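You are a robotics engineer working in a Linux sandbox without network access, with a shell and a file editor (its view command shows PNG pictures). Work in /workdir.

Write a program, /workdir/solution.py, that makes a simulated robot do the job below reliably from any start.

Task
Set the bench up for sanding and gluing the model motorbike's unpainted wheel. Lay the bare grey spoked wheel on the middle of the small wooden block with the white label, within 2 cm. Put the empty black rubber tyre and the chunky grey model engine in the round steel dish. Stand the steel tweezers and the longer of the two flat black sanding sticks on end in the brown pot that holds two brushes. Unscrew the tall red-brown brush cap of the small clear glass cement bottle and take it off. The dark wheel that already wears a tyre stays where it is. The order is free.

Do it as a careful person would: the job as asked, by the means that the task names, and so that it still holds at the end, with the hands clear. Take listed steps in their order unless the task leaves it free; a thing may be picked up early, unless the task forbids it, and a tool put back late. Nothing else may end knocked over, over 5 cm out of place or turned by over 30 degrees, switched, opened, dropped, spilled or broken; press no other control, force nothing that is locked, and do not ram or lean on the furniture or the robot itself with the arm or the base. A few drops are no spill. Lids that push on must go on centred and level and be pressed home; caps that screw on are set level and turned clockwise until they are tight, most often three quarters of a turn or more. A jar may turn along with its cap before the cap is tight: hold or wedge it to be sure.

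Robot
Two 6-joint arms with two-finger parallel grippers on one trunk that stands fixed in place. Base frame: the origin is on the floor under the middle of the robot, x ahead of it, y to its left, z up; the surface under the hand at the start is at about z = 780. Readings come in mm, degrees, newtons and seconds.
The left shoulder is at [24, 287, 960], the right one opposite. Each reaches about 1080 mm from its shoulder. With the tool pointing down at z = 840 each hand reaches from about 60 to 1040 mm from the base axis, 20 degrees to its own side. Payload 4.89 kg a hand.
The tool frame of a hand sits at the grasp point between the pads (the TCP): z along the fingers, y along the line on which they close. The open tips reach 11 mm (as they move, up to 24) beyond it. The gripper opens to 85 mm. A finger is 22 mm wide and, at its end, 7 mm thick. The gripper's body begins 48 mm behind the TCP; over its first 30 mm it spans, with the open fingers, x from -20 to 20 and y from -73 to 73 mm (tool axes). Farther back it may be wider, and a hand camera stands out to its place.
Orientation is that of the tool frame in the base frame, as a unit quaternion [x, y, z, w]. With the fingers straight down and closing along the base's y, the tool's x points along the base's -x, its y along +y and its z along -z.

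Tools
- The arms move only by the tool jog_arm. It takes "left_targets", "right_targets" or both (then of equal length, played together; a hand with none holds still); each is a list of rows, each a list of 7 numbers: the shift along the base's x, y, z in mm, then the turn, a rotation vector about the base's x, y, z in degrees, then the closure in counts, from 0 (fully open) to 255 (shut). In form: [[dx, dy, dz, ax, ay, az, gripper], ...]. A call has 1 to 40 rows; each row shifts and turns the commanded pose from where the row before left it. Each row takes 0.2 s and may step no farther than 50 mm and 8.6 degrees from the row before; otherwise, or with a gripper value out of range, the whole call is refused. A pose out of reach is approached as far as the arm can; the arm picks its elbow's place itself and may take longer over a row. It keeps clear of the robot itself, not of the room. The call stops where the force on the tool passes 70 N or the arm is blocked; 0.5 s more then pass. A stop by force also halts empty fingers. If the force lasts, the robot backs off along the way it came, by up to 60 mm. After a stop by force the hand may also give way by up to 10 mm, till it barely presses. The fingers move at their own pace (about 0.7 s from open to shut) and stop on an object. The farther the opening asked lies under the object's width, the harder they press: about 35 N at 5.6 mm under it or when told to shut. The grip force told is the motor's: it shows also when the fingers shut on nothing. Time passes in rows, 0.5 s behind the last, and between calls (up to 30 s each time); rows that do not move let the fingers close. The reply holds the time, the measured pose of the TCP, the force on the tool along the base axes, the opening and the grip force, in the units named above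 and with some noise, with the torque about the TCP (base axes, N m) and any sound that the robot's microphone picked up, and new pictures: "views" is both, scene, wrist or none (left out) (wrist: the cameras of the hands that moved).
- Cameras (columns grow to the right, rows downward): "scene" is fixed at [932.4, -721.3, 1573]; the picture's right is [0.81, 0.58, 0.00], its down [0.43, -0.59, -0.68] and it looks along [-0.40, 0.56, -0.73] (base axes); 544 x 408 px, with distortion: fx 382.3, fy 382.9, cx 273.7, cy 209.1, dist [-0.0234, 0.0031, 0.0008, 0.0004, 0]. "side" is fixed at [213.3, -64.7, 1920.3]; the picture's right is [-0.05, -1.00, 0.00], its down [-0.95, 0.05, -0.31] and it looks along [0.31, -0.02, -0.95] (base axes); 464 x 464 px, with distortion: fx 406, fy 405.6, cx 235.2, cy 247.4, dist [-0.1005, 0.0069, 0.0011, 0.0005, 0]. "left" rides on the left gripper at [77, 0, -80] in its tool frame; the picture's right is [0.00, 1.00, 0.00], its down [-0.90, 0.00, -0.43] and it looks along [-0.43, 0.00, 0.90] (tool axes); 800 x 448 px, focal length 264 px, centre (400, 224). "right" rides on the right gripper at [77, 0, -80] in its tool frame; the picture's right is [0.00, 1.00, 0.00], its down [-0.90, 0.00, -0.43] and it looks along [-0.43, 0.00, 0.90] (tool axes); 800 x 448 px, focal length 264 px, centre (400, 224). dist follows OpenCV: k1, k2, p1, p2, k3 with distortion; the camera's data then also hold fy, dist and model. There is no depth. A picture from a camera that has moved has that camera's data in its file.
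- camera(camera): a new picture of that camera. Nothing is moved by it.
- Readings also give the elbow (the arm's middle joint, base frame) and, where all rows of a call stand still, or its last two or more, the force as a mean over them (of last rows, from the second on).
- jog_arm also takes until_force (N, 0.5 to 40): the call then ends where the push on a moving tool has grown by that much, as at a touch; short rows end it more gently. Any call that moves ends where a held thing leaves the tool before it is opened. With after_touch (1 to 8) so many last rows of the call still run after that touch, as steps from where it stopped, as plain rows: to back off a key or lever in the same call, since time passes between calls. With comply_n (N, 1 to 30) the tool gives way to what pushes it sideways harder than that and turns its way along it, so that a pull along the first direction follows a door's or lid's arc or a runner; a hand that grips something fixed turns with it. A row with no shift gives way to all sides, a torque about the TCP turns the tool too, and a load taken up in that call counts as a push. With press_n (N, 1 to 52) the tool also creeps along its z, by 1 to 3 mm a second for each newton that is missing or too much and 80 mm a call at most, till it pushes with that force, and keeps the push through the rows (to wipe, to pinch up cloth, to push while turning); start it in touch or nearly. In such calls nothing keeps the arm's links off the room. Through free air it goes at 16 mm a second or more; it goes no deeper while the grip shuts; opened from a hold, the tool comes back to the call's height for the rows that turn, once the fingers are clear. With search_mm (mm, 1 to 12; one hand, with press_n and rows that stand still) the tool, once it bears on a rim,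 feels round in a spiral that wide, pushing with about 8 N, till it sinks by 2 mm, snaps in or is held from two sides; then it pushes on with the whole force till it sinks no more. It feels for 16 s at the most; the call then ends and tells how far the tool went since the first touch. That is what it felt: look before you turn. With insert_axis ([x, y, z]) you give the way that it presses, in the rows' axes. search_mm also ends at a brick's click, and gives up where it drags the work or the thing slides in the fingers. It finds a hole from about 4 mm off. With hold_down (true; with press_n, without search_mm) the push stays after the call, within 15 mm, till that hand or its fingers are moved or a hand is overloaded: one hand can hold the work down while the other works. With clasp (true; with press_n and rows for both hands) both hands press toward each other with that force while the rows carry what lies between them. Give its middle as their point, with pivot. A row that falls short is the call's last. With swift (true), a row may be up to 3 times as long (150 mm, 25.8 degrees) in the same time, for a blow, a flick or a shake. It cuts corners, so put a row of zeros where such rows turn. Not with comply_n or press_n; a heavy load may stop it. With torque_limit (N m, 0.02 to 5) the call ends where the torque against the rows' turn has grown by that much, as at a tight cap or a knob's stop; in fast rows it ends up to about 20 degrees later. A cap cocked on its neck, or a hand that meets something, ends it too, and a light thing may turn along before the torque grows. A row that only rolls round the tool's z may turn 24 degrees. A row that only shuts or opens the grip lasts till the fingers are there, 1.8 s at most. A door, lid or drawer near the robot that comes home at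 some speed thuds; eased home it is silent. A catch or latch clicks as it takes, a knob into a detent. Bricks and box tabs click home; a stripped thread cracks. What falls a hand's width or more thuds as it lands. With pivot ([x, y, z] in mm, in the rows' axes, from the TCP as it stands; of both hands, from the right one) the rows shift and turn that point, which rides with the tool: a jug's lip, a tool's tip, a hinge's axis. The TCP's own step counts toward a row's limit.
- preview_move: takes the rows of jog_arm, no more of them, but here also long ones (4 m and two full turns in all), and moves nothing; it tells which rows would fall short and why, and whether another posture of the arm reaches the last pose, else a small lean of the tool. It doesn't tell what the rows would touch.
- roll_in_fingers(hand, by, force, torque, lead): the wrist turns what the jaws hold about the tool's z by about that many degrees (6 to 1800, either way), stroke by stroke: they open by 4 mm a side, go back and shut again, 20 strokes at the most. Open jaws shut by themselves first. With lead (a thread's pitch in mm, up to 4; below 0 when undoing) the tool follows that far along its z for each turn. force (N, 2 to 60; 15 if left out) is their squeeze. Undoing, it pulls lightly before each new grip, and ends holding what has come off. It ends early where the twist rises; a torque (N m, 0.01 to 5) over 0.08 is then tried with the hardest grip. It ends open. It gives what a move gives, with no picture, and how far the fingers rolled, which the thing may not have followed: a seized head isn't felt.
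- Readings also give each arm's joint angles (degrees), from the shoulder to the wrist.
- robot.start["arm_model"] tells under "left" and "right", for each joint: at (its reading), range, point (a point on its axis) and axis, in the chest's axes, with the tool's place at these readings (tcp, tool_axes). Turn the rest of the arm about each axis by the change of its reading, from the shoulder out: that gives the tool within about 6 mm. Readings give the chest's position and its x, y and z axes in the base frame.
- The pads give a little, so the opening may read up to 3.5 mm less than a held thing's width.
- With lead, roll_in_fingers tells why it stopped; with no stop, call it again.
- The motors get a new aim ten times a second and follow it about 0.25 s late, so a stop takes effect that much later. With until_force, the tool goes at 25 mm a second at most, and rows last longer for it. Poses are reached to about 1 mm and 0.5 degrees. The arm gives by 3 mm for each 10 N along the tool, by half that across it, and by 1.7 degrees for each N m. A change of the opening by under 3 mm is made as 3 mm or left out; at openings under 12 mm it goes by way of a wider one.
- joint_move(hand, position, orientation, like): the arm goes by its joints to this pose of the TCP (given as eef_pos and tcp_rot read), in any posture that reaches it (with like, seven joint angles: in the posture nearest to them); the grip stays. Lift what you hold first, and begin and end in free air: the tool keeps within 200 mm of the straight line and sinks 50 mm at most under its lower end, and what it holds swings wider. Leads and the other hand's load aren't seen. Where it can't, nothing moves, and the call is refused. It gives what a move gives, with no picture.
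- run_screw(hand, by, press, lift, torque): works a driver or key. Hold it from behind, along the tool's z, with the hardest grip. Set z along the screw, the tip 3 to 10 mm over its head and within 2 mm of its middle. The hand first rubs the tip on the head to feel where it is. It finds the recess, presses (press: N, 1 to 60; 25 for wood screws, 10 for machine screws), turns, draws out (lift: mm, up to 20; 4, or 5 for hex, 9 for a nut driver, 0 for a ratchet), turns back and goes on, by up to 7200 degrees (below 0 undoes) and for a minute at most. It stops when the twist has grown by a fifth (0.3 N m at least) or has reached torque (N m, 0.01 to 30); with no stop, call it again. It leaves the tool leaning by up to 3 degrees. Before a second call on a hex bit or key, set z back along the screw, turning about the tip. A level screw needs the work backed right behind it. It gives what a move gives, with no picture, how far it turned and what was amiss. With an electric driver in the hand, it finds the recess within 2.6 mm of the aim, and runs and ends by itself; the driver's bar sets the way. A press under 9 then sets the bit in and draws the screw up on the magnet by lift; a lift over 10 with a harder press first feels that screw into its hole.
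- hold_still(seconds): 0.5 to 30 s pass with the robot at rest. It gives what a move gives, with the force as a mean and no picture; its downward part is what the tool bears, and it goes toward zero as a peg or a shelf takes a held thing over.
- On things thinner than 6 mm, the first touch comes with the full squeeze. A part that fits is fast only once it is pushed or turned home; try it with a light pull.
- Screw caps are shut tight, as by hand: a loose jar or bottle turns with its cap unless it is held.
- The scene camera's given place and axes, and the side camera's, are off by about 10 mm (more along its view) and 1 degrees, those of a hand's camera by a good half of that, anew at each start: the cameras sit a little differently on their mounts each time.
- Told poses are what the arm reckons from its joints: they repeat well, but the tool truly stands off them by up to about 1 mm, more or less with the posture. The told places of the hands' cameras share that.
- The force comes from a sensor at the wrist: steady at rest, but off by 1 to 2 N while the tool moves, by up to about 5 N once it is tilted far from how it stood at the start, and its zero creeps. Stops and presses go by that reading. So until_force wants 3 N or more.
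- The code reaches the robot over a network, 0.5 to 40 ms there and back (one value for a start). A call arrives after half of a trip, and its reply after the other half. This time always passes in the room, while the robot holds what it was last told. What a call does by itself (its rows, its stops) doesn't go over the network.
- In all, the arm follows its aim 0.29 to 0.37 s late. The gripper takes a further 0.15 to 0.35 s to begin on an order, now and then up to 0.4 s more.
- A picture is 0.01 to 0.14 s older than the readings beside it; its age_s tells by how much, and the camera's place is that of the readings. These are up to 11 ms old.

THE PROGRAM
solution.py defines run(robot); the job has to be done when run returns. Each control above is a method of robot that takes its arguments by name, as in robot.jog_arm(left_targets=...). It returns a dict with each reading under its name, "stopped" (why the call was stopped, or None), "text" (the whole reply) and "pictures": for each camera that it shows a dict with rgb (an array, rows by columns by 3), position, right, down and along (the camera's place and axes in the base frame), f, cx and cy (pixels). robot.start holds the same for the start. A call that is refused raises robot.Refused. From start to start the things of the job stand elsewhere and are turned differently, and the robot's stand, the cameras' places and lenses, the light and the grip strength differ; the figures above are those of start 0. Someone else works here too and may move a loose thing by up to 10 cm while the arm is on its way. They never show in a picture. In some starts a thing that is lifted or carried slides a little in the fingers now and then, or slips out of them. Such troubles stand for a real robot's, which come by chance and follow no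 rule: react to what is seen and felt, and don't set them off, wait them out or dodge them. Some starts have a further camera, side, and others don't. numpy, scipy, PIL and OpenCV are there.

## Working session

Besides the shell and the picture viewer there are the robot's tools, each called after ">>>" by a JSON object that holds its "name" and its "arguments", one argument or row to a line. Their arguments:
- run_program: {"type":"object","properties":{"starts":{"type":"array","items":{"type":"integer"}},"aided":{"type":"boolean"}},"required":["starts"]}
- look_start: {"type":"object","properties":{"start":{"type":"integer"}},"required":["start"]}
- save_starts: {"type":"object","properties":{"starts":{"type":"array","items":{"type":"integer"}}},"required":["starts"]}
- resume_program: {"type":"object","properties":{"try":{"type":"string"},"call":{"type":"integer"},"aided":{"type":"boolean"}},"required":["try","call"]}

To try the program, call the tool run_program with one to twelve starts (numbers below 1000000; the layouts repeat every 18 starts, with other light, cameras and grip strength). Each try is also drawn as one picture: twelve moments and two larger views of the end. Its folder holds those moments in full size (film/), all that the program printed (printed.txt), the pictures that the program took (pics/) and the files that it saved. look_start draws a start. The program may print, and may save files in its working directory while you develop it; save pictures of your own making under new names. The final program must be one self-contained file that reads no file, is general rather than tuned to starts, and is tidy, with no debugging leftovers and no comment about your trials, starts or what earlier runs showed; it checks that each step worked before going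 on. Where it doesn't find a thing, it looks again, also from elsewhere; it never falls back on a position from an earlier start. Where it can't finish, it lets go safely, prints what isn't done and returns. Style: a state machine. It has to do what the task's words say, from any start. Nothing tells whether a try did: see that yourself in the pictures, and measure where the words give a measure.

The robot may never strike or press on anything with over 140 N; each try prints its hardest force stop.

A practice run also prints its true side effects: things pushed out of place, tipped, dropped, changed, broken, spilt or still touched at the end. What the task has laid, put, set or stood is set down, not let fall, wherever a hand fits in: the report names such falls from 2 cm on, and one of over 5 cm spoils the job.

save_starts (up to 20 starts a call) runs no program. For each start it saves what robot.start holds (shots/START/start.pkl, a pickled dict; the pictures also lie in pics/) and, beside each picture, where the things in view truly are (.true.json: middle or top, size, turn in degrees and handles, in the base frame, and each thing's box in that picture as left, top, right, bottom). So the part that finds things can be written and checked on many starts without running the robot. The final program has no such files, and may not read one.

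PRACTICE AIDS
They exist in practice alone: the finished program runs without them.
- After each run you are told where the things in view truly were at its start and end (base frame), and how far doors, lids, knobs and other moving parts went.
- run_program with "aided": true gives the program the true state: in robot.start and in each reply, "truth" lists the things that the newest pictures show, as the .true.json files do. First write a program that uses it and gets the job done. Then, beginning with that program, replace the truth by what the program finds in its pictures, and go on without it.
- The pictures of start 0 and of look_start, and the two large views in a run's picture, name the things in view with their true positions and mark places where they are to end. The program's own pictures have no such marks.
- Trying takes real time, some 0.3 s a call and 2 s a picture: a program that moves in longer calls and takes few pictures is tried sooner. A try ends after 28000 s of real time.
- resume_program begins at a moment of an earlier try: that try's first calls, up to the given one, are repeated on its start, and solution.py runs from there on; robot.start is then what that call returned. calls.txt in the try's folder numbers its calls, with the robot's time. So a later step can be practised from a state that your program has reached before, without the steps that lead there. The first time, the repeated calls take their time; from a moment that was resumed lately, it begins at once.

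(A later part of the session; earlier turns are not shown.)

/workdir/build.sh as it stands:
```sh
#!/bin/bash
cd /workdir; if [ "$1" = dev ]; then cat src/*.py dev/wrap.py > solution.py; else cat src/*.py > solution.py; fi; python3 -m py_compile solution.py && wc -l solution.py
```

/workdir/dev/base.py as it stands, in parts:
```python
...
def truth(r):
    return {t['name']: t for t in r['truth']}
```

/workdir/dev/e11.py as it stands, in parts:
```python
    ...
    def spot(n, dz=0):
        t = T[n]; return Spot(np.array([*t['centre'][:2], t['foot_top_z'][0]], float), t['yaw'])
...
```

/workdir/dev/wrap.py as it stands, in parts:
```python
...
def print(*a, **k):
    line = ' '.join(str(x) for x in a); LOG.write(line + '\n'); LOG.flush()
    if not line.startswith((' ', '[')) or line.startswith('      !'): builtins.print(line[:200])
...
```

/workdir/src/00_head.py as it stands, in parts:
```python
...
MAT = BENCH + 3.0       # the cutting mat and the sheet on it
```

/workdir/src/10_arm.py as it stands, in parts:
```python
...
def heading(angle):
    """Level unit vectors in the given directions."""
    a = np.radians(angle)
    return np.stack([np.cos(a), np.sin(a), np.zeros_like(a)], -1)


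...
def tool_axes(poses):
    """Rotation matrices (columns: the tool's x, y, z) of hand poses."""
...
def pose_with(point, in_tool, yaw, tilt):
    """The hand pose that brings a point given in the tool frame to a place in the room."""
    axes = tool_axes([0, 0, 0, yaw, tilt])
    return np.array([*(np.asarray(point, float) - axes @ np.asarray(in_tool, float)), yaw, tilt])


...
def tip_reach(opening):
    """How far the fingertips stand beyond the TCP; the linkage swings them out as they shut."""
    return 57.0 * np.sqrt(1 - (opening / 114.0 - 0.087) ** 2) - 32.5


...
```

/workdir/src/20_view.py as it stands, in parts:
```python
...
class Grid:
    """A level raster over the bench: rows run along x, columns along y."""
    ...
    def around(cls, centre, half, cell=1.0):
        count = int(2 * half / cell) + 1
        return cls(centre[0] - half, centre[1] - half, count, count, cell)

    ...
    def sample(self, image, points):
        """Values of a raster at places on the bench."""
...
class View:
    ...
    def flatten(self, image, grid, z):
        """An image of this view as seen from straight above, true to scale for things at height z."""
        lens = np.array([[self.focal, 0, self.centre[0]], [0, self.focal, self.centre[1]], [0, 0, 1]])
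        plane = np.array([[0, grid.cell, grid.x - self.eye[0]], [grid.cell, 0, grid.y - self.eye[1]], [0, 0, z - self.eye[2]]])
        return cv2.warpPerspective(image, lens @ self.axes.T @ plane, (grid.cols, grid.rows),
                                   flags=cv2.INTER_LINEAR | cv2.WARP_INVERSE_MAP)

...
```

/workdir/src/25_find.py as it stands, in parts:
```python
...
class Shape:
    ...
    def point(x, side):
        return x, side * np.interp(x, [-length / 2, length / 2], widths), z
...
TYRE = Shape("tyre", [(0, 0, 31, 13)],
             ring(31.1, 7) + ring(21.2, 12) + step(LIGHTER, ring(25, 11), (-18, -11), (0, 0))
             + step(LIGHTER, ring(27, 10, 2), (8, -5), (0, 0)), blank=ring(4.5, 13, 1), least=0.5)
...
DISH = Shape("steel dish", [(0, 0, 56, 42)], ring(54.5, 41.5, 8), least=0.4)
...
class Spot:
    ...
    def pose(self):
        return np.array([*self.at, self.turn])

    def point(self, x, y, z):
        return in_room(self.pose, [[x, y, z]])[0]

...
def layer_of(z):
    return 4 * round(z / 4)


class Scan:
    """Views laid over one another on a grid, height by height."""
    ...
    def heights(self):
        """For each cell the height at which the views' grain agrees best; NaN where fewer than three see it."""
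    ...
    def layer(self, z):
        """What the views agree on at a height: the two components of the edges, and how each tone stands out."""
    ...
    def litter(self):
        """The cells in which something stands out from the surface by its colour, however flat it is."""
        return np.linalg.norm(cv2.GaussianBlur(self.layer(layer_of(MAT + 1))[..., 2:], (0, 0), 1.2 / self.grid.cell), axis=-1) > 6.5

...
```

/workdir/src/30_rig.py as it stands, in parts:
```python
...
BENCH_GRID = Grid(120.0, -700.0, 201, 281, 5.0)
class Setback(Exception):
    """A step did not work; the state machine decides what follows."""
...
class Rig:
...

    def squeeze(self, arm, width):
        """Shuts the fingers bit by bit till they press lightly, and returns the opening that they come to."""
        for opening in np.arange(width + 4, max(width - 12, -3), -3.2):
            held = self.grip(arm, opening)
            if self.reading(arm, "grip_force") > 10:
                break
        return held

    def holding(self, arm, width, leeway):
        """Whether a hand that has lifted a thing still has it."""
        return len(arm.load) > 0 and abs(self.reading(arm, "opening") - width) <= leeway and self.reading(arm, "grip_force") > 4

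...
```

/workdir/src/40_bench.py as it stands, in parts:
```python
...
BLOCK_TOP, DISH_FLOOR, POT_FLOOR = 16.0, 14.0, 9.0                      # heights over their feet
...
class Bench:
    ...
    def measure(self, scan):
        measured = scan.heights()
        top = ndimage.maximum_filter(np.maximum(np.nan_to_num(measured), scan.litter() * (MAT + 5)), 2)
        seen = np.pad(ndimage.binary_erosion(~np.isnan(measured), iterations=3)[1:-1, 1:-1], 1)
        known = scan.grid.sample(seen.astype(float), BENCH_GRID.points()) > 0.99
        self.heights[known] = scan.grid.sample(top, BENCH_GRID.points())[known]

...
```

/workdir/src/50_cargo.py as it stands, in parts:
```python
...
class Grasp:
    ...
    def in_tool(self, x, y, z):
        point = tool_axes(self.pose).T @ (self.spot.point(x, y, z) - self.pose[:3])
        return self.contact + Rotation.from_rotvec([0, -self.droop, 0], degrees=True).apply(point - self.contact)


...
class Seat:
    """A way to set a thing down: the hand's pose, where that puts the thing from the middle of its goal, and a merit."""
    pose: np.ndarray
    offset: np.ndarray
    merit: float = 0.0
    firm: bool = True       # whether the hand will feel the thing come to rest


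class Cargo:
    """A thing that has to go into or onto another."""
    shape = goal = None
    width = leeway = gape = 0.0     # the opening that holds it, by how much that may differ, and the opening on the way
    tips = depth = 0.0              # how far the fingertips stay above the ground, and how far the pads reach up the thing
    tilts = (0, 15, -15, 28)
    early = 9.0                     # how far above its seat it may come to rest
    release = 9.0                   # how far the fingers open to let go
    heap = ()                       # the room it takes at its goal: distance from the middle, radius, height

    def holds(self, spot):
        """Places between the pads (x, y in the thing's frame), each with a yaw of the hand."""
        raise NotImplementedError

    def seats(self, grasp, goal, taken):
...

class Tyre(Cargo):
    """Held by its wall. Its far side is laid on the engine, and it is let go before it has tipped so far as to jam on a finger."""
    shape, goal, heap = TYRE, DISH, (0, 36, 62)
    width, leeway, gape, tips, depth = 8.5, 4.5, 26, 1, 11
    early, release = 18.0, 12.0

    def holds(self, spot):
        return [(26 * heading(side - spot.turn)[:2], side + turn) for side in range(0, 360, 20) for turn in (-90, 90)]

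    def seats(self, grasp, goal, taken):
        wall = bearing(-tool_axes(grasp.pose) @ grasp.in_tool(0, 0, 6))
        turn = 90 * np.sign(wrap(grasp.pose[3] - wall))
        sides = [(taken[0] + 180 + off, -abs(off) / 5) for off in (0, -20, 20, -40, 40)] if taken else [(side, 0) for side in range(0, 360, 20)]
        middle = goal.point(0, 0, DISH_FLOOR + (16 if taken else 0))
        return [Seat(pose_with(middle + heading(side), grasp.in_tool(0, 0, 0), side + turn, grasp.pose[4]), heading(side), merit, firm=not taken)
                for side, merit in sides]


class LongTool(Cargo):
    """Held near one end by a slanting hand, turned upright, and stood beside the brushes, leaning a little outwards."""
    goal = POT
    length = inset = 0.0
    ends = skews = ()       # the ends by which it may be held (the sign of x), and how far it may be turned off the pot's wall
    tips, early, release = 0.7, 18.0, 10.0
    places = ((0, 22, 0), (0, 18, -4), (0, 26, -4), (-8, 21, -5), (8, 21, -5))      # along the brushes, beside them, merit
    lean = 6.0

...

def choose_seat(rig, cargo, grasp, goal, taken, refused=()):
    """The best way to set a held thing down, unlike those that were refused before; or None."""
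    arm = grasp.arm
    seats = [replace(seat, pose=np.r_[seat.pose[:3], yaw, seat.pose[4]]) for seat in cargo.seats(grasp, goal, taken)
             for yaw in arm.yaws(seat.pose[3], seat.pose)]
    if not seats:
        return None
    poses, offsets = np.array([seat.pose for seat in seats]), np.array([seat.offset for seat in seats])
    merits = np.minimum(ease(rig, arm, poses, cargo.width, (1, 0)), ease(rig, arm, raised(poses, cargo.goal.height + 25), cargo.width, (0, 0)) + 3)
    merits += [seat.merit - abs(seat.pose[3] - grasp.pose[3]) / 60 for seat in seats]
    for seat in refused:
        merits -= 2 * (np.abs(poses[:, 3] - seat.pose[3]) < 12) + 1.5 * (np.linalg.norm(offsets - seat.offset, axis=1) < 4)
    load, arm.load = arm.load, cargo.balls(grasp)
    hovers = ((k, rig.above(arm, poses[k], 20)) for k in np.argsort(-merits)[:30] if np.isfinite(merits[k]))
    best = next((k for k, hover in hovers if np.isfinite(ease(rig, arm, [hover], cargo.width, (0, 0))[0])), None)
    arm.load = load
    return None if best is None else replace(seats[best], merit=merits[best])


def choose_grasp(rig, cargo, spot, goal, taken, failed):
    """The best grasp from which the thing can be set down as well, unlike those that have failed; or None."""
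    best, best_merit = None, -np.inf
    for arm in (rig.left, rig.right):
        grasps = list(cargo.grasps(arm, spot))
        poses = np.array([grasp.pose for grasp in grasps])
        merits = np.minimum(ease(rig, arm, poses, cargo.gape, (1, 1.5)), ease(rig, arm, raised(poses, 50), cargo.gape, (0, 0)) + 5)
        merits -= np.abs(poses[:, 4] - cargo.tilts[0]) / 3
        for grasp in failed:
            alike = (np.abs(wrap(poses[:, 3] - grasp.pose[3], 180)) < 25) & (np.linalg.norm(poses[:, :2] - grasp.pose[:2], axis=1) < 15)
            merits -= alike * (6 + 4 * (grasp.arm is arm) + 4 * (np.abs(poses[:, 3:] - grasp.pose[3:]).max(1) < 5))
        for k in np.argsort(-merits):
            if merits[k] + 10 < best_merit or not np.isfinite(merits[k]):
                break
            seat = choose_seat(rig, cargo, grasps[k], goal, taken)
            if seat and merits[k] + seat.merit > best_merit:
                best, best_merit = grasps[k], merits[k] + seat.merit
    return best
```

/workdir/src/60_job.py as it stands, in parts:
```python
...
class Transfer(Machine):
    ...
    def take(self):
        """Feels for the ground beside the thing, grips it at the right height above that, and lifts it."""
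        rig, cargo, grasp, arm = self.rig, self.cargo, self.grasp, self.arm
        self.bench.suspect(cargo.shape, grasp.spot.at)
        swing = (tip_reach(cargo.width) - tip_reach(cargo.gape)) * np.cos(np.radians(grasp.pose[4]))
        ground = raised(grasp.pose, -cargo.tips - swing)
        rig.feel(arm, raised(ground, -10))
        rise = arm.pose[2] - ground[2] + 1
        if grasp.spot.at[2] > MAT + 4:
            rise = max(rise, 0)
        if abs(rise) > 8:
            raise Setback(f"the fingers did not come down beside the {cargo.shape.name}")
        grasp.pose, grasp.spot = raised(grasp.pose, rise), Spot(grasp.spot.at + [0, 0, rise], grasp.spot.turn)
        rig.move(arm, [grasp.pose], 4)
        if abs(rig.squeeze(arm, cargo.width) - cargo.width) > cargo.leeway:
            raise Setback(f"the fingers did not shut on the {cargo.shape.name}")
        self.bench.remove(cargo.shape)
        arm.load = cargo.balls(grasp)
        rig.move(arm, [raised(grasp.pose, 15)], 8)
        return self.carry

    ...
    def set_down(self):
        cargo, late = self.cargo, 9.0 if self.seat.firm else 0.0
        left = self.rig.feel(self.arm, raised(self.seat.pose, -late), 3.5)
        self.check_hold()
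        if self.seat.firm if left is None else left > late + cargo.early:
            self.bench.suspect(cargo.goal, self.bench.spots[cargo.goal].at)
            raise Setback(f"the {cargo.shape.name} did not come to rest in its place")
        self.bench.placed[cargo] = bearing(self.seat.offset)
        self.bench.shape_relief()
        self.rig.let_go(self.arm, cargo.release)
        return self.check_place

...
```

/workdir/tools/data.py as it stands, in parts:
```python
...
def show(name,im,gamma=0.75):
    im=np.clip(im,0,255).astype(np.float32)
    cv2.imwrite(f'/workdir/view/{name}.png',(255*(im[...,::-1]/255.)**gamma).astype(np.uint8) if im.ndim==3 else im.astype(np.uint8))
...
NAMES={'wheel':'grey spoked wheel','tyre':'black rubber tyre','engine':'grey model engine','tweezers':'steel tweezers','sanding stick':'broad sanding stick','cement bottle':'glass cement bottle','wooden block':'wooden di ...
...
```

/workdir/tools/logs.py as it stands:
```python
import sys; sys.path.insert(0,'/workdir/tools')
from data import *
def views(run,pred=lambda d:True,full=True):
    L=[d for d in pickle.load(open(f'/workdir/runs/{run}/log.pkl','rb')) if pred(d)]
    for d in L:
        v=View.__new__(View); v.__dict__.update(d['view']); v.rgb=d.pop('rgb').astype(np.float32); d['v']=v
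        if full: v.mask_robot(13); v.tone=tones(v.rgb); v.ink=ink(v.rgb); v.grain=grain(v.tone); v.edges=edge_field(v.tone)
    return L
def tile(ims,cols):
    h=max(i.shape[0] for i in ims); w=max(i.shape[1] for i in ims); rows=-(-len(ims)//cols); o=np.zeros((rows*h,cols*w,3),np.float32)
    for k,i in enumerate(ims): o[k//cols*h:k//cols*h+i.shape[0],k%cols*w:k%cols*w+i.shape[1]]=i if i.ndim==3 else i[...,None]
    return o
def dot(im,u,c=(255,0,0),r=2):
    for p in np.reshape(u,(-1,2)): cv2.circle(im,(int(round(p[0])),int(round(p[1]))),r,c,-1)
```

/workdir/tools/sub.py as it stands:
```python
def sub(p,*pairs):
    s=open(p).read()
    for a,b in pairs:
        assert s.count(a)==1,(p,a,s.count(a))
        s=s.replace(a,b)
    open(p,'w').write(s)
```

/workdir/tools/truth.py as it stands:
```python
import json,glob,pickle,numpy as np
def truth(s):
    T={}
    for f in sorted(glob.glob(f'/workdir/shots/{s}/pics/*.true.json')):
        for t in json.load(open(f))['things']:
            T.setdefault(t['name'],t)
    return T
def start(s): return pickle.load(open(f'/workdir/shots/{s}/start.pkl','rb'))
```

View /workdir/view/a.png

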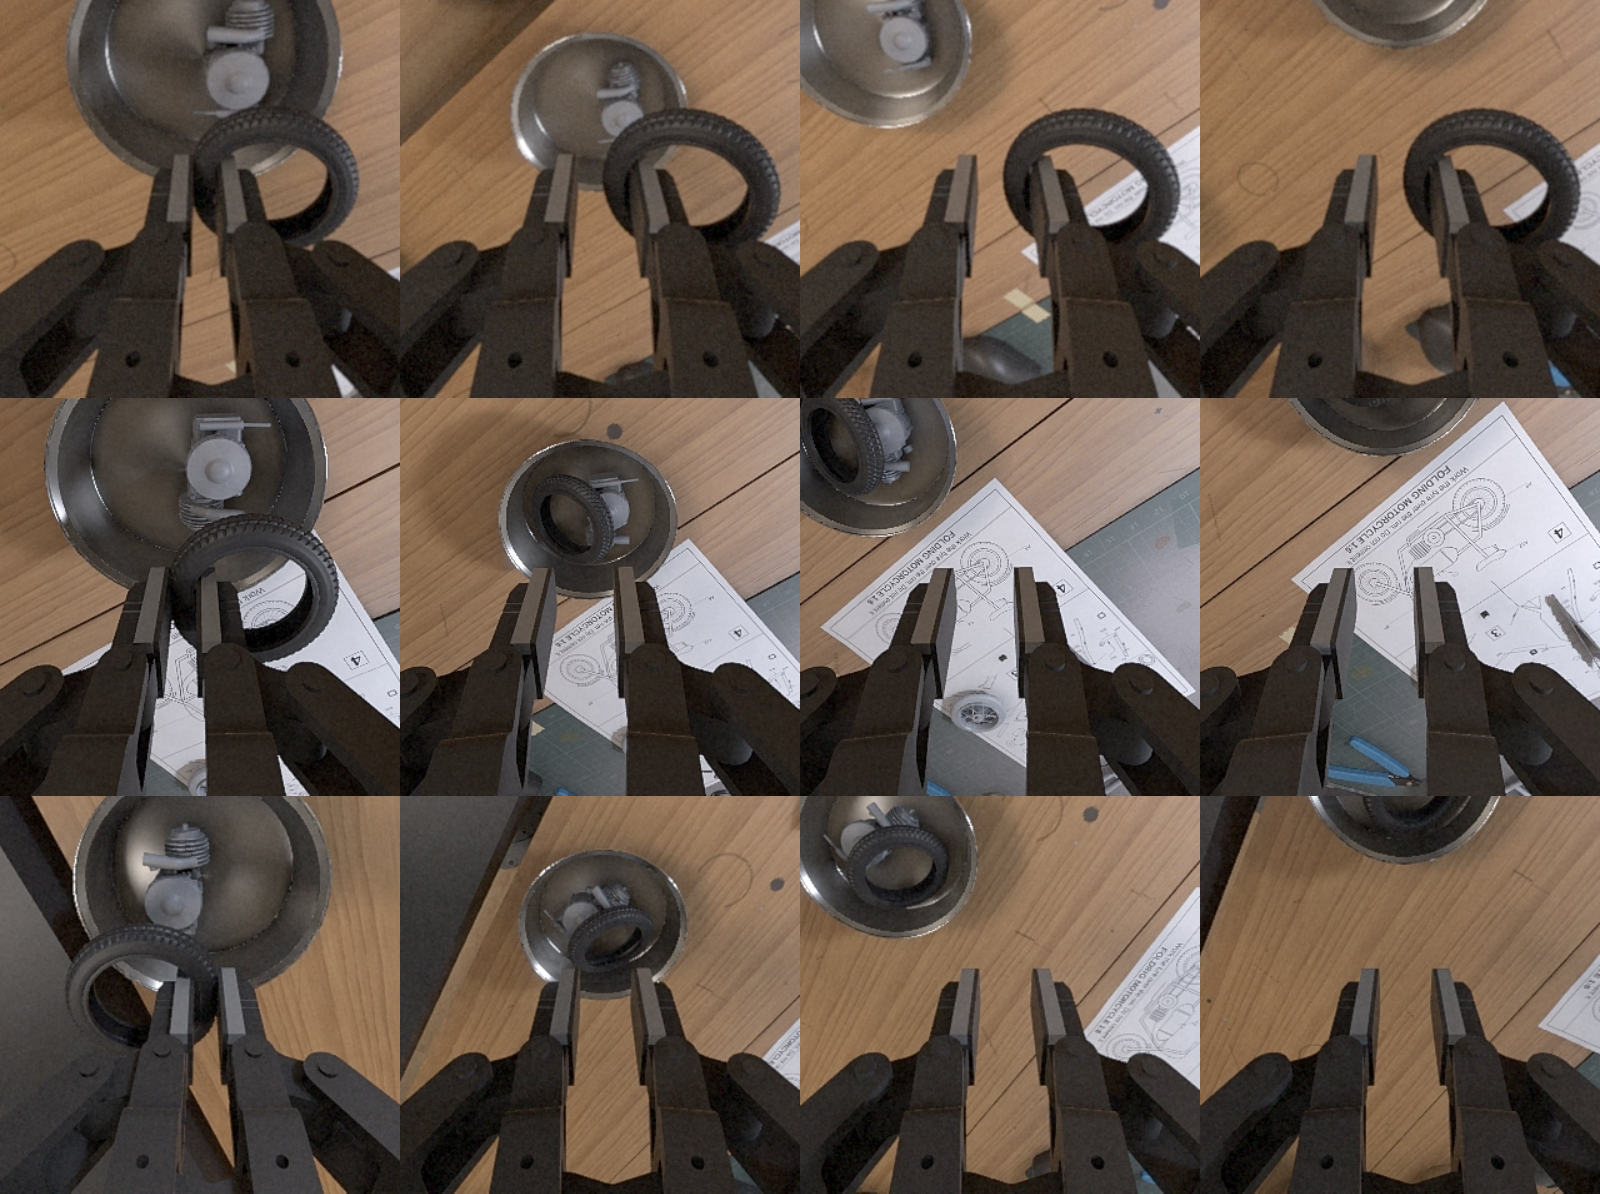

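```bash
cd /workdir && python3 - <<'E'
import sys; sys.path.insert(0,'tools')
from logs import *
ims=[]
for r in ('103','106','101'):
    L=views('021_start'+r,lambda d:d['tag'] in('approach:tyre',),False)
    for d in L[:4]:
        T=d['truth']['black rubber tyre']['centre']; g=Grid.around(T,66,1/3)
        ims.append(d['v'].flatten(d['v'].rgb,g,787)[::-1,::-1].copy())
show('a',tile(ims,4),0.7)
E
awk '/== 13[1-4] /,/^$/' runs/021_start103/replies.txt | grep "==\|left_eef\|left_wrist\|left_torq\|stopped" | head -40
```

```text
== 131 preview_move approach:tyre
== 132 jog_arm approach:tyre
left_eef_pos: [886.4, 323.4, 823.5]
left_wrist_force: [0.7, -0.4, 0.4]
left_torque: [0.07, 0.1, 0.01]
== 133 jog_arm take:tyre
left_eef_pos: [886.5, 323.5, 803.8]
left_wrist_force: [-0.1, -0.3, 2.2]
left_torque: [0.08, 0.01, 0.01]
stopped in row 8 (left hand): the force on the tool changed by as much as was asked; the commanded pose now lies on the row's line, as far along as the tool got
== 134 jog_arm take:tyre
left_eef_pos: [886.9, 322.6, 810.5]
left_wrist_force: [0.3, 0.1, 0.2]
left_torque: [-0.02, 0.05, -0.01]
== 135 jog_arm take:tyre
left_eef_pos: [886.9, 322.6, 810.5]
left_wrist_force: [0.3, 0.1, 0.0]
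left_torque: [-0.02, 0.04, -0.01]
== 136 jog_arm take:tyre
left_eef_pos: [886.9, 322.6, 810.5]
left_wrist_force: [0.5, 0.3, 0.0]
left_torque: [-0.04, 0.07, 0.0]
== 137 jog_arm take:tyre
left_eef_pos: [887.1, 322.3, 810.4]
left_wrist_force: [0.2, -0.3, 0.1]
left_torque: [0.05, 0.03, 0.01]
stopped in row 1 (left hand): the held thing left the tool; the commanded pose is now the measured one
== 138 jog_arm take:tyre
left_eef_pos: [887.1, 322.0, 811.2]
left_wrist_force: [0.3, -0.6, 1.9]
left_torque: [0.01, 0.02, 0.0]
== 139 jog_arm take:tyre
left_eef_pos: [887.1, 321.5, 811.5]
left_wrist_force: [0.2, -0.8, 3.3]
left_torque: [-0.07, 0.03, -0.01]
== 140 jog_arm recover:tyre
left_eef_pos: [886.7, 322.7, 810.5]
left_wrist_force: [0.6, -0.3, 0.5]
left_torque: [0.05, 0.09, 0.01]
== 141 jog_arm recover:tyre
```

View /workdir/view/a.png

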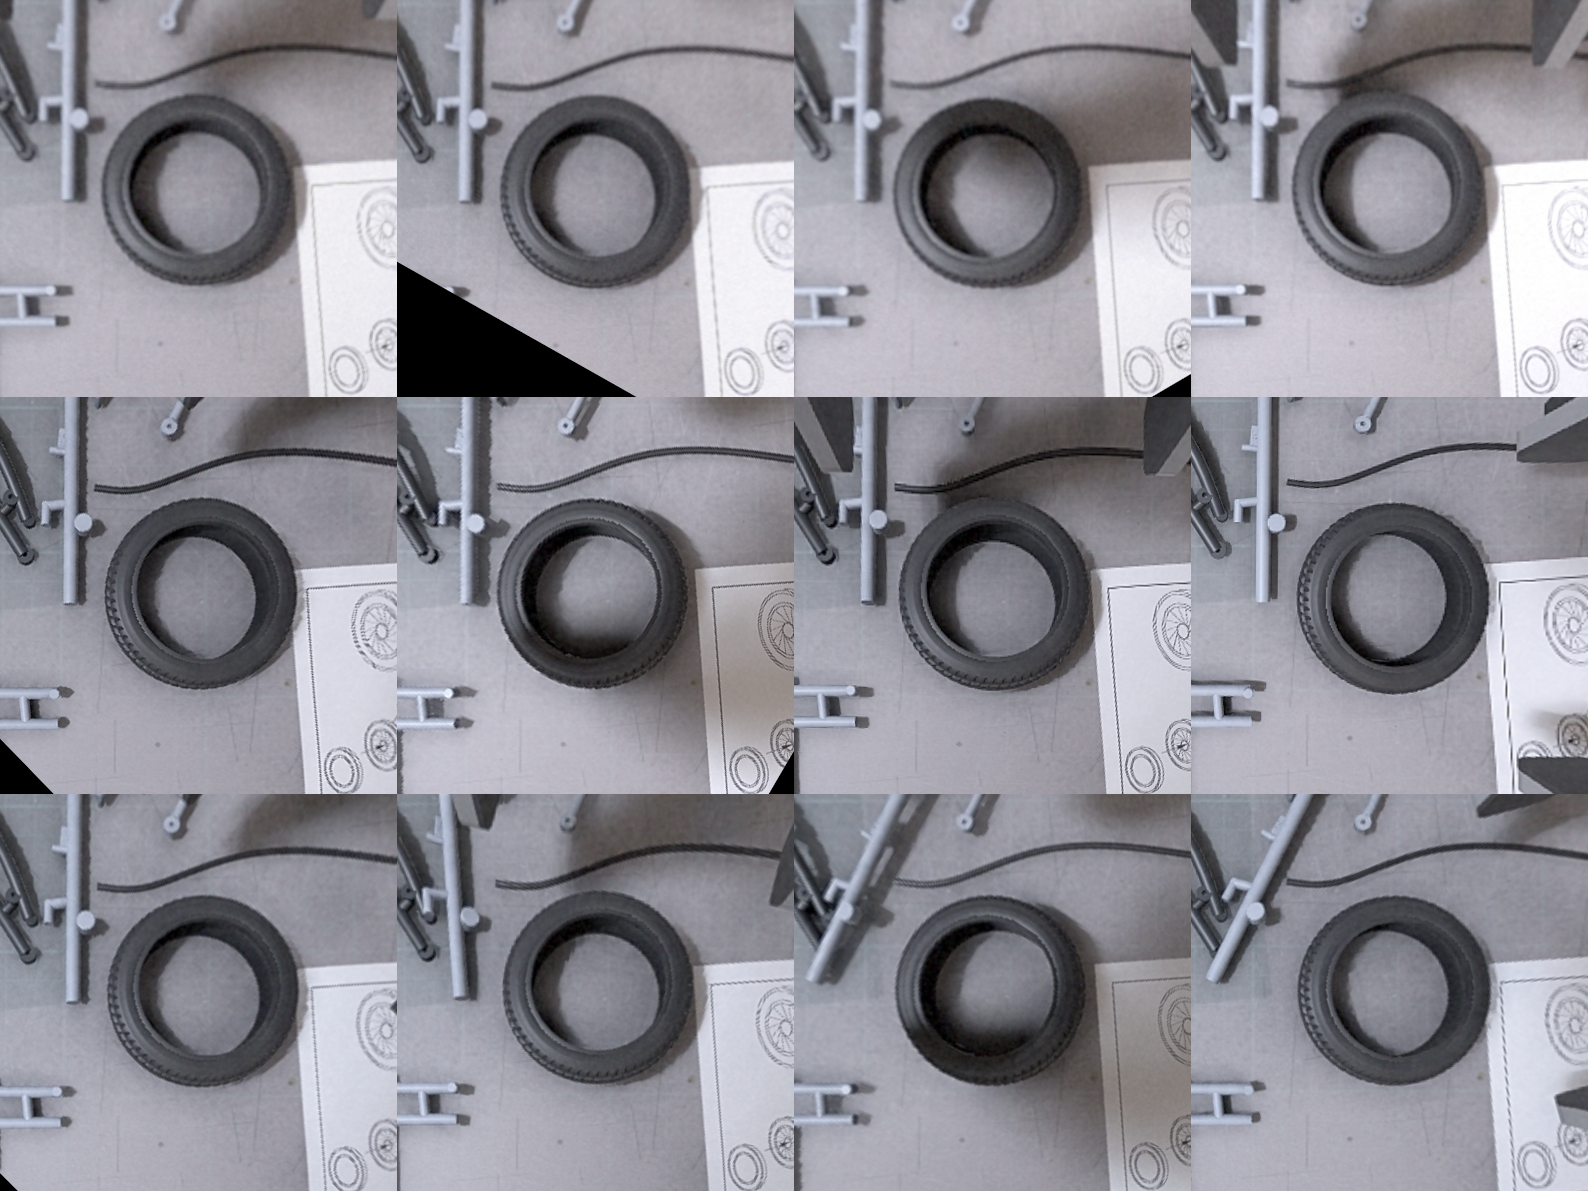

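```bash
cd /workdir && cat > dev/v_relief.py <<'E'
import sys; sys.path.insert(0,'tools')
from logs import *
name=sys.argv[1]; ims=[]
for r in sys.argv[2:]:
    L=views(r,lambda d:d['tag']=='start:'+name)
    T=L[0]['truth'][NAMES[name]]['centre']
    L=[d for d in L if np.linalg.norm(d['v'].eye[:2]-T[:2])<170][:4]
    g=Grid.around(T,161.5,1.5); s=Scan([d['v'] for d in L],g)
    col=sum(d['v'].flatten(d['v'].rgb,g,785) for d in L)/len(L)
    h=np.nan_to_num(s.heights(),nan=780); lit=s.litter()
    hv=cv2.applyColorMap(np.clip((h-778)*12,0,255).astype(np.uint8),cv2.COLORMAP_JET)[...,::-1].astype(np.float32)
    val=np.linalg.norm(cv2.GaussianBlur(s.layer(layer_of(MAT + 1))[..., 2:], (0, 0), .8), axis=-1)
    lv=np.clip(val*15,0,255)[...,None]*np.where(lit[...,None],[1,.5,.5],[1,1,1])
    for im in (col,hv,lv): ims.append(cv2.resize(np.float32(im[58:158,58:158][::-1,::-1]),(266,266),interpolation=cv2.INTER_NEAREST))
show('a',tile(ims,6),0.8)
E
python3 dev/v_relief.py tyre 022_start103 022_start106 022_start101 019_start107 017_start100 017_start102 017_start104 017_start105; python3 - <<'E'
import sys; sys.path.insert(0,'tools')
from data import *
for k in range(18):
    T=truth(k); b=np.array(T['glass cement bottle']['centre'][:2])
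    print(k,*[ (n.split()[-1], (np.array(T[n]['centre'][:2])-b).round().tolist()) for n in ('black rubber tyre','grey spoked wheel','grey model engine','steel tweezers','broad sanding stick') if n in T])
E
```

```text
0 ('tyre', [-42.0, 310.0]) ('wheel', [-179.0, 234.0]) ('engine', [-49.0, 70.0]) ('tweezers', [-283.0, 197.0]) ('stick', [-27.0, -112.0])
1 ('tyre', [-42.0, 310.0]) ('wheel', [-208.0, 243.0]) ('engine', [-190.0, 108.0]) ('tweezers', [-293.0, 146.0]) ('stick', [-27.0, -112.0])
2 ('tyre', [-43.0, 310.0]) ('wheel', [-49.0, 164.0]) ('engine', [-293.0, 152.0]) ('tweezers', [-104.0, 91.0]) ('stick', [-27.0, -112.0])
3 ('tyre', [-42.0, 310.0]) ('wheel', [-49.0, 164.0]) ('engine', [-32.0, 241.0]) ('tweezers', [-143.0, 164.0]) ('stick', [-27.0, -112.0])
4 ('tyre', [-43.0, 310.0]) ('wheel', [-172.0, 74.0]) ('engine', [-61.0, 214.0]) ('tweezers', [-213.0, 207.0]) ('stick', [-27.0, -112.0])
5 ('tyre', [-43.0, 310.0]) ('wheel', [-49.0, 164.0]) ('engine', [-158.0, 223.0]) ('tweezers', [-103.0, 76.0]) ('stick', [-27.0, -112.0])
6 ('tyre', [-42.0, 310.0]) ('wheel', [-67.0, 207.0]) ('engine', [-271.0, 159.0]) ('tweezers', [-165.0, 95.0]) ('stick', [-27.0, -112.0])
7 ('tyre', [-43.0, 310.0]) ('wheel', [-49.0, 164.0]) ('engine', [-57.0, 67.0]) ('tweezers', [-187.0, 183.0]) ('stick', [-27.0, -112.0])
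8 ('tyre', [-42.0, 310.0]) ('wheel', [-289.0, 115.0]) ('engine', [-179.0, 242.0]) ('tweezers', [-132.0, 102.0]) ('stick', [-27.0, -112.0])
9 ('tyre', [-42.0, 310.0]) ('wheel', [-212.0, 239.0]) ('engine', [-113.0, 249.0]) ('tweezers', [-150.0, 125.0]) ('stick', [-27.0, -112.0])
10 ('tyre', [-42.0, 310.0]) ('wheel', [-49.0, 163.0]) ('engine', [-221.0, 91.0]) ('tweezers', [-273.0, 78.0]) ('stick', [-27.0, -112.0])
11 ('tyre', [-42.0, 310.0]) ('wheel', [-83.0, 63.0]) ('engine', [-283.0, 107.0]) ('tweezers', [-118.0, 154.0]) ('stick', [-27.0, -112.0])
12 ('tyre', [-42.0, 310.0]) ('wheel', [-63.0, 186.0]) ('engine', [-169.0, 190.0]) ('tweezers', [-195.0, 137.0]) ('stick', [-27.0, -112.0])
13 ('tyre', [-42.0, 310.0]) ('wheel', [-58.0, 188.0]) ('engine', [-146.0, 204.0]) ('tweezers', [-184.0, 95.0]) ('stick', [-27.0, -112.0])
14 ('tyre', [-42.0, 310.0]) ('wheel', [-136.0, 255.0]) ('engine', [-137.0, 64.0]) ('tweezers', [-144.0, 158.0]) ('stick', [-27.0, -112.0])
15 ('tyre', [-42.0, 310.0]) ('wheel', [-140.0, 253.0]) ('engine', [-297.0, 220.0]) ('tweezers', [-212.0, 114.0]) ('stick', [-27.0, -112.0])
16 ('tyre', [-43.0, 310.0]) ('wheel', [-147.0, 95.0]) ('engine', [-137.0, 173.0]) ('tweezers', [-118.0, 215.0]) ('stick', [-27.0, -112.0])
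17 ('tyre', [-42.0, 310.0]) ('wheel', [-49.0, 164.0]) ('engine', [-173.0, 231.0]) ('tweezers', [-173.0, 66.0]) ('stick', [-27.0, -112.0])Traceback (most recent call last):
  File "/workdir/dev/v_relief.py", line 5, in <module>
    L=views(r,lambda d:d['tag']=='start:'+name)
  File "/workdir/tools/logs.py", line 4, in views
    L=[d for d in pickle.load(open(f'/workdir/runs/{run}/log.pkl','rb')) if pred(d)]
                              ~~~~^^^^^^^^^^^^^^^^^^^^^^^^^^^^^^^^^^^^^
FileNotFoundError: [Errno 2] No such file or directory: '/workdir/runs/017_start100/log.pkl'
```

View /workdir/view/a.png

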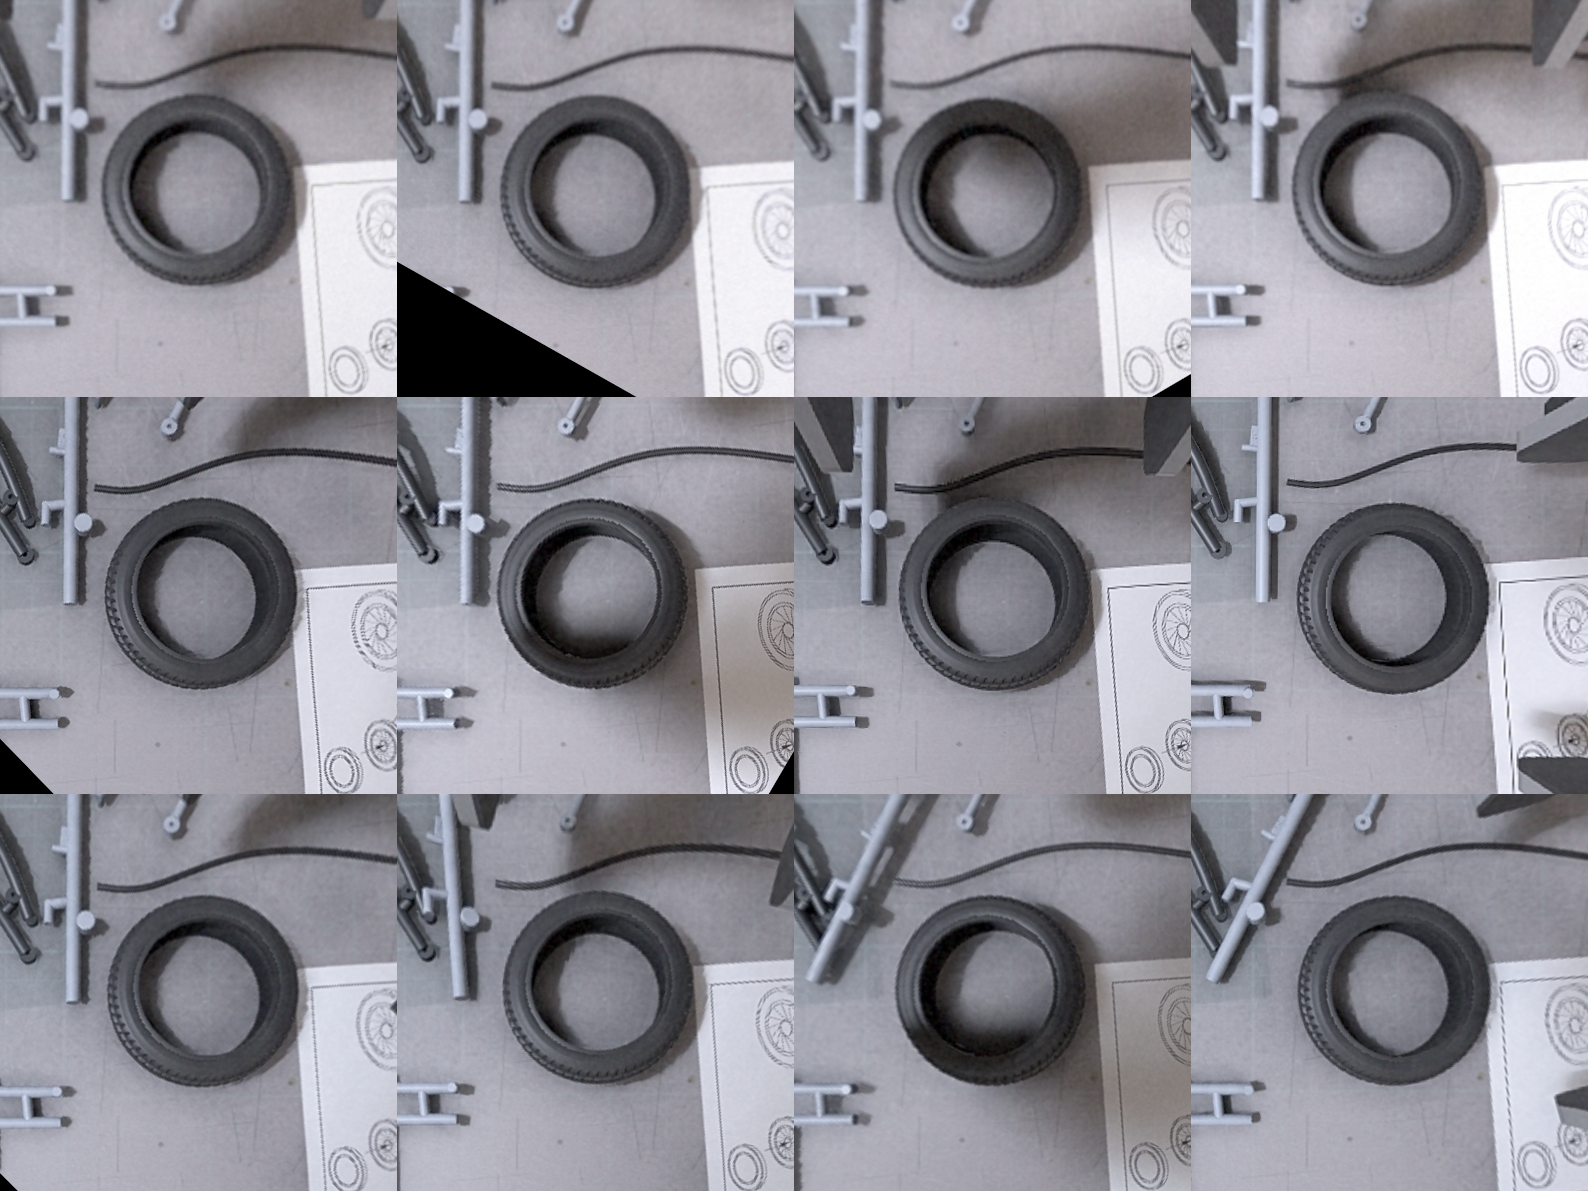

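```bash
cd /workdir && ls runs/*/log.pkl; python3 dev/v_relief.py tyre 022_start103 022_start106 022_start101 019_start107 020_start103 020_start106
```

```text
runs/016_start1/log.pkl
runs/016_start6/log.pkl
runs/017_start101/log.pkl
runs/017_start103/log.pkl
runs/017_start105/log.pkl
runs/017_start106/log.pkl
runs/017_start107/log.pkl
runs/018_start103/log.pkl
runs/018_start107/log.pkl
runs/019_start107/log.pkl
runs/020_start101/log.pkl
runs/020_start103/log.pkl
runs/020_start106/log.pkl
runs/021_start101/log.pkl
runs/021_start103/log.pkl
runs/021_start106/log.pkl
runs/022_start101/log.pkl
runs/022_start103/log.pkl
runs/022_start106/log.pkl
```

View /workdir/view/a.png

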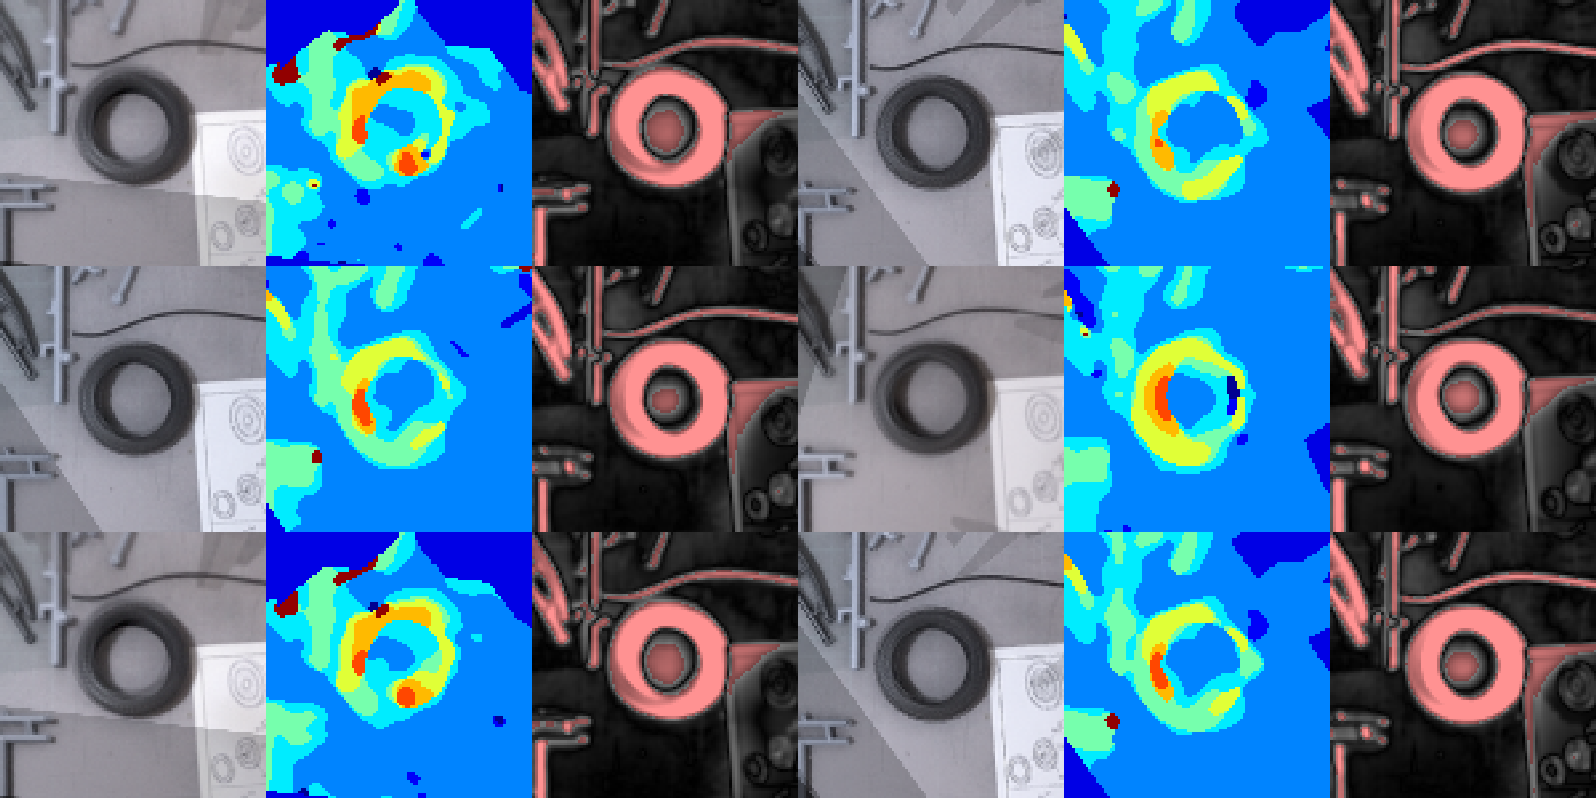

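```bash
cd /workdir && python3 - <<'E'
import sys; sys.path.insert(0,'tools')
from sub import sub
s=open('src/50_cargo.py').read()
a=s.index('class Tyre(Cargo):'); b=s.index('class LongTool')
new='''class Tyre(Cargo):
    """Squeezed gently from outside, where it can't catch on a finger. It tips between the pads as it comes to lean on the engine."""
    shape, goal, heap = TYRE, DISH, (0, 40, 62)
    width, leeway, gape, tips, depth = 49, 6, 72, 1.5, 11
    force, early, release = 6.5, 30.0, 20.0

    def holds(self, spot):
        return [((0, 0), yaw) for yaw in range(0, 360, 10)]

    def seats(self, grasp, goal, taken):
        sides = [(taken[0] + 180 + off, -abs(off) / 3) for off in (0, -15, 15, -30, 30)] if taken else [(side, 0) for side in range(0, 360, 20)]
        out = 7.0 if taken else 1.0
        return [Seat(pose_with(goal.point(0, 0, DISH_FLOOR) + out * heading(side), grasp.in_tool(0, 0, 0), side + turn, grasp.pose[4]), out * heading(side), merit)
                for side, merit in sides for turn in (0, 180)]


'''
open('src/50_cargo.py','w').write(s[:a]+new+s[b:])
sub('src/50_cargo.py',
("""    firm: bool = True       # whether the hand will feel the thing come to rest
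""",""),
("    early = 9.0  ","    force = 10.0                    # the squeeze from which it is held\n    early = 9.0  "),
('''def choose_seat(rig''','''def underfoot(rig, poses, cargo):
    """For each pose, how far things on the bench stand up into the way of the fingertips."""
    corners = [(x, side * (cargo.gape / 2 + y), tip_reach(cargo.width)) for x in (-12, -4, 4, 12) for side in (-1, 1) for y in (-2, 3, 8)]
    points = poses[:, None, :3] + np.einsum("nij,kj->nki", tool_axes(poses), corners)
    return np.maximum(BENCH_GRID.sample(rig.relief.height, points) - points[..., 2], 0).max(1)


def choose_seat(rig'''),
("        merits -= np.abs(poses[:, 4] - cargo.tilts[0]) / 3\n","        merits -= np.abs(poses[:, 4] - cargo.tilts[0]) / 3 + 2 * underfoot(rig, poses, cargo)\n"),
)
sub('src/30_rig.py',('''    def squeeze(self, arm, width):
        """Shuts the fingers bit by bit till they press lightly, and returns the opening that they come to."""''','''    def squeeze(self, arm, width, force):
        """Shuts the fingers bit by bit till they press with a force, and returns the opening that they come to."""'''),
('"grip_force") > 10:','"grip_force") > force:'),('"grip_force") > 4','"grip_force") > 2.5'))
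sub('src/40_bench.py',("np.maximum(np.nan_to_num(measured), scan.litter() * (MAT + 5))","np.where(scan.litter(), np.fmax(measured, MAT) + 2.5, np.nan_to_num(measured))"))
sub('src/60_job.py',("""        cargo, late = self.cargo, 9.0 if self.seat.firm else 0.0
""","""        cargo, late = self.cargo, 9.0
"""),("        if self.seat.firm if left is None else left > late + cargo.early:","        if left is None or left > late + cargo.early:"),
("""            rise = max(rise, 0)
""","""            rise = max(rise, 0)
        elif grasp.spot.at[2] + rise > MAT + 3.5 + len(self.failed):
            raise Setback(f"a finger came down on something beside the {cargo.shape.name}")
"""),("rig.squeeze(arm, cargo.width)","rig.squeeze(arm, cargo.width, cargo.force)"))
E
./build.sh dev; grep -h -B3 -A1 "squeeze" runs/019_start107/log.txt runs/020*/log.txt | grep -v "^--\|take:\|approach\|~" | cut -c1-100 | head -60
```

```text
1822 solution.py
      feel 11.5 at [829.8  26.3 800.3 -14.8   0.2]
      squeeze 55.9 20.3
      feel 10.2 at [701.   91.3 805.1  23.4   0. ]
      squeeze 26.5 19.0
      feel 10.3 at [809.4 169.2 808.7 -90.1 -14.9]
      squeeze 9.7 10.3
      feel 12.0 at [ 696.8 -119.6  809.1 -104.   -30.1]
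      squeeze 3.2 34.3
      feel 10.6 at [ 803.7 -272.9  808.2 -154.   -30.1]
      squeeze 21.6 19.5
      feel 11.4 at [696.8 -25.3 800.1 -44.9  -0.2]
      squeeze 55.7 17.7
      feel 9.8 at [493.4  12.3 802.1  55.1   0. ]
      squeeze 26.4 17.6
      feel 10.1 at [ 754.7  205.1  806.9 -129.6    0.5]
      squeeze 9.1 13.2
      feel 11.1 at [ 652.7   19.1  810.3 -104.9  -29.7]
      squeeze 2.9 36.6
      feel 14.3 at [ 600.8  -70.9  809.5 -107.5  -30. ]
      squeeze 3.5 37.0
      feel 10.2 at [ 705.3 -221.2  808.4 -154.   -30.2]
      squeeze 21.6 17.9
      feel 9.3 at [ 672.2 -242.   807.7 -151.   -40.1]
      squeeze 21.6 17.7
      feel 10.7 at [872.8 199.2 800.4 -14.8   0.2]
      squeeze 55.9 18.4
      feel 10.5 at [789.3 222.  805.6  27.4   0. ]
      squeeze 26.3 19.5
      feel 9.9 at [865.9 305.4 807.3 -49.9  -0.3]
      squeeze 8.1 18.2
      feel 10.1 at [768.2  69.6 810.1 -64.4 -30. ]
      squeeze 3.7 39.6
      feel 9.7 at [ 852.5 -122.5  807.7 -153.9  -39.8]
      squeeze 21.5 18.0
      feel 10.4 at [630.8  57.4 800.1 -29.9  -0.1]
      squeeze 56.4 20.7
      feel 9.9 at [635.4 131.4 805.5   4.2  -0. ]
      squeeze 26.4 20.6
      feel 10.2 at [748.6 249.9 807.3  30.   -0.3]
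      squeeze 9.7 11.0
      feel 13.8 at [ 618.7  174.6  810.1 -179.1  -30.1]
      squeeze 3.6 41.7
      feel 9.5 at [ 704.4 -170.8  808.6 -153.5  -30.1]
      squeeze 21.7 19.0
```

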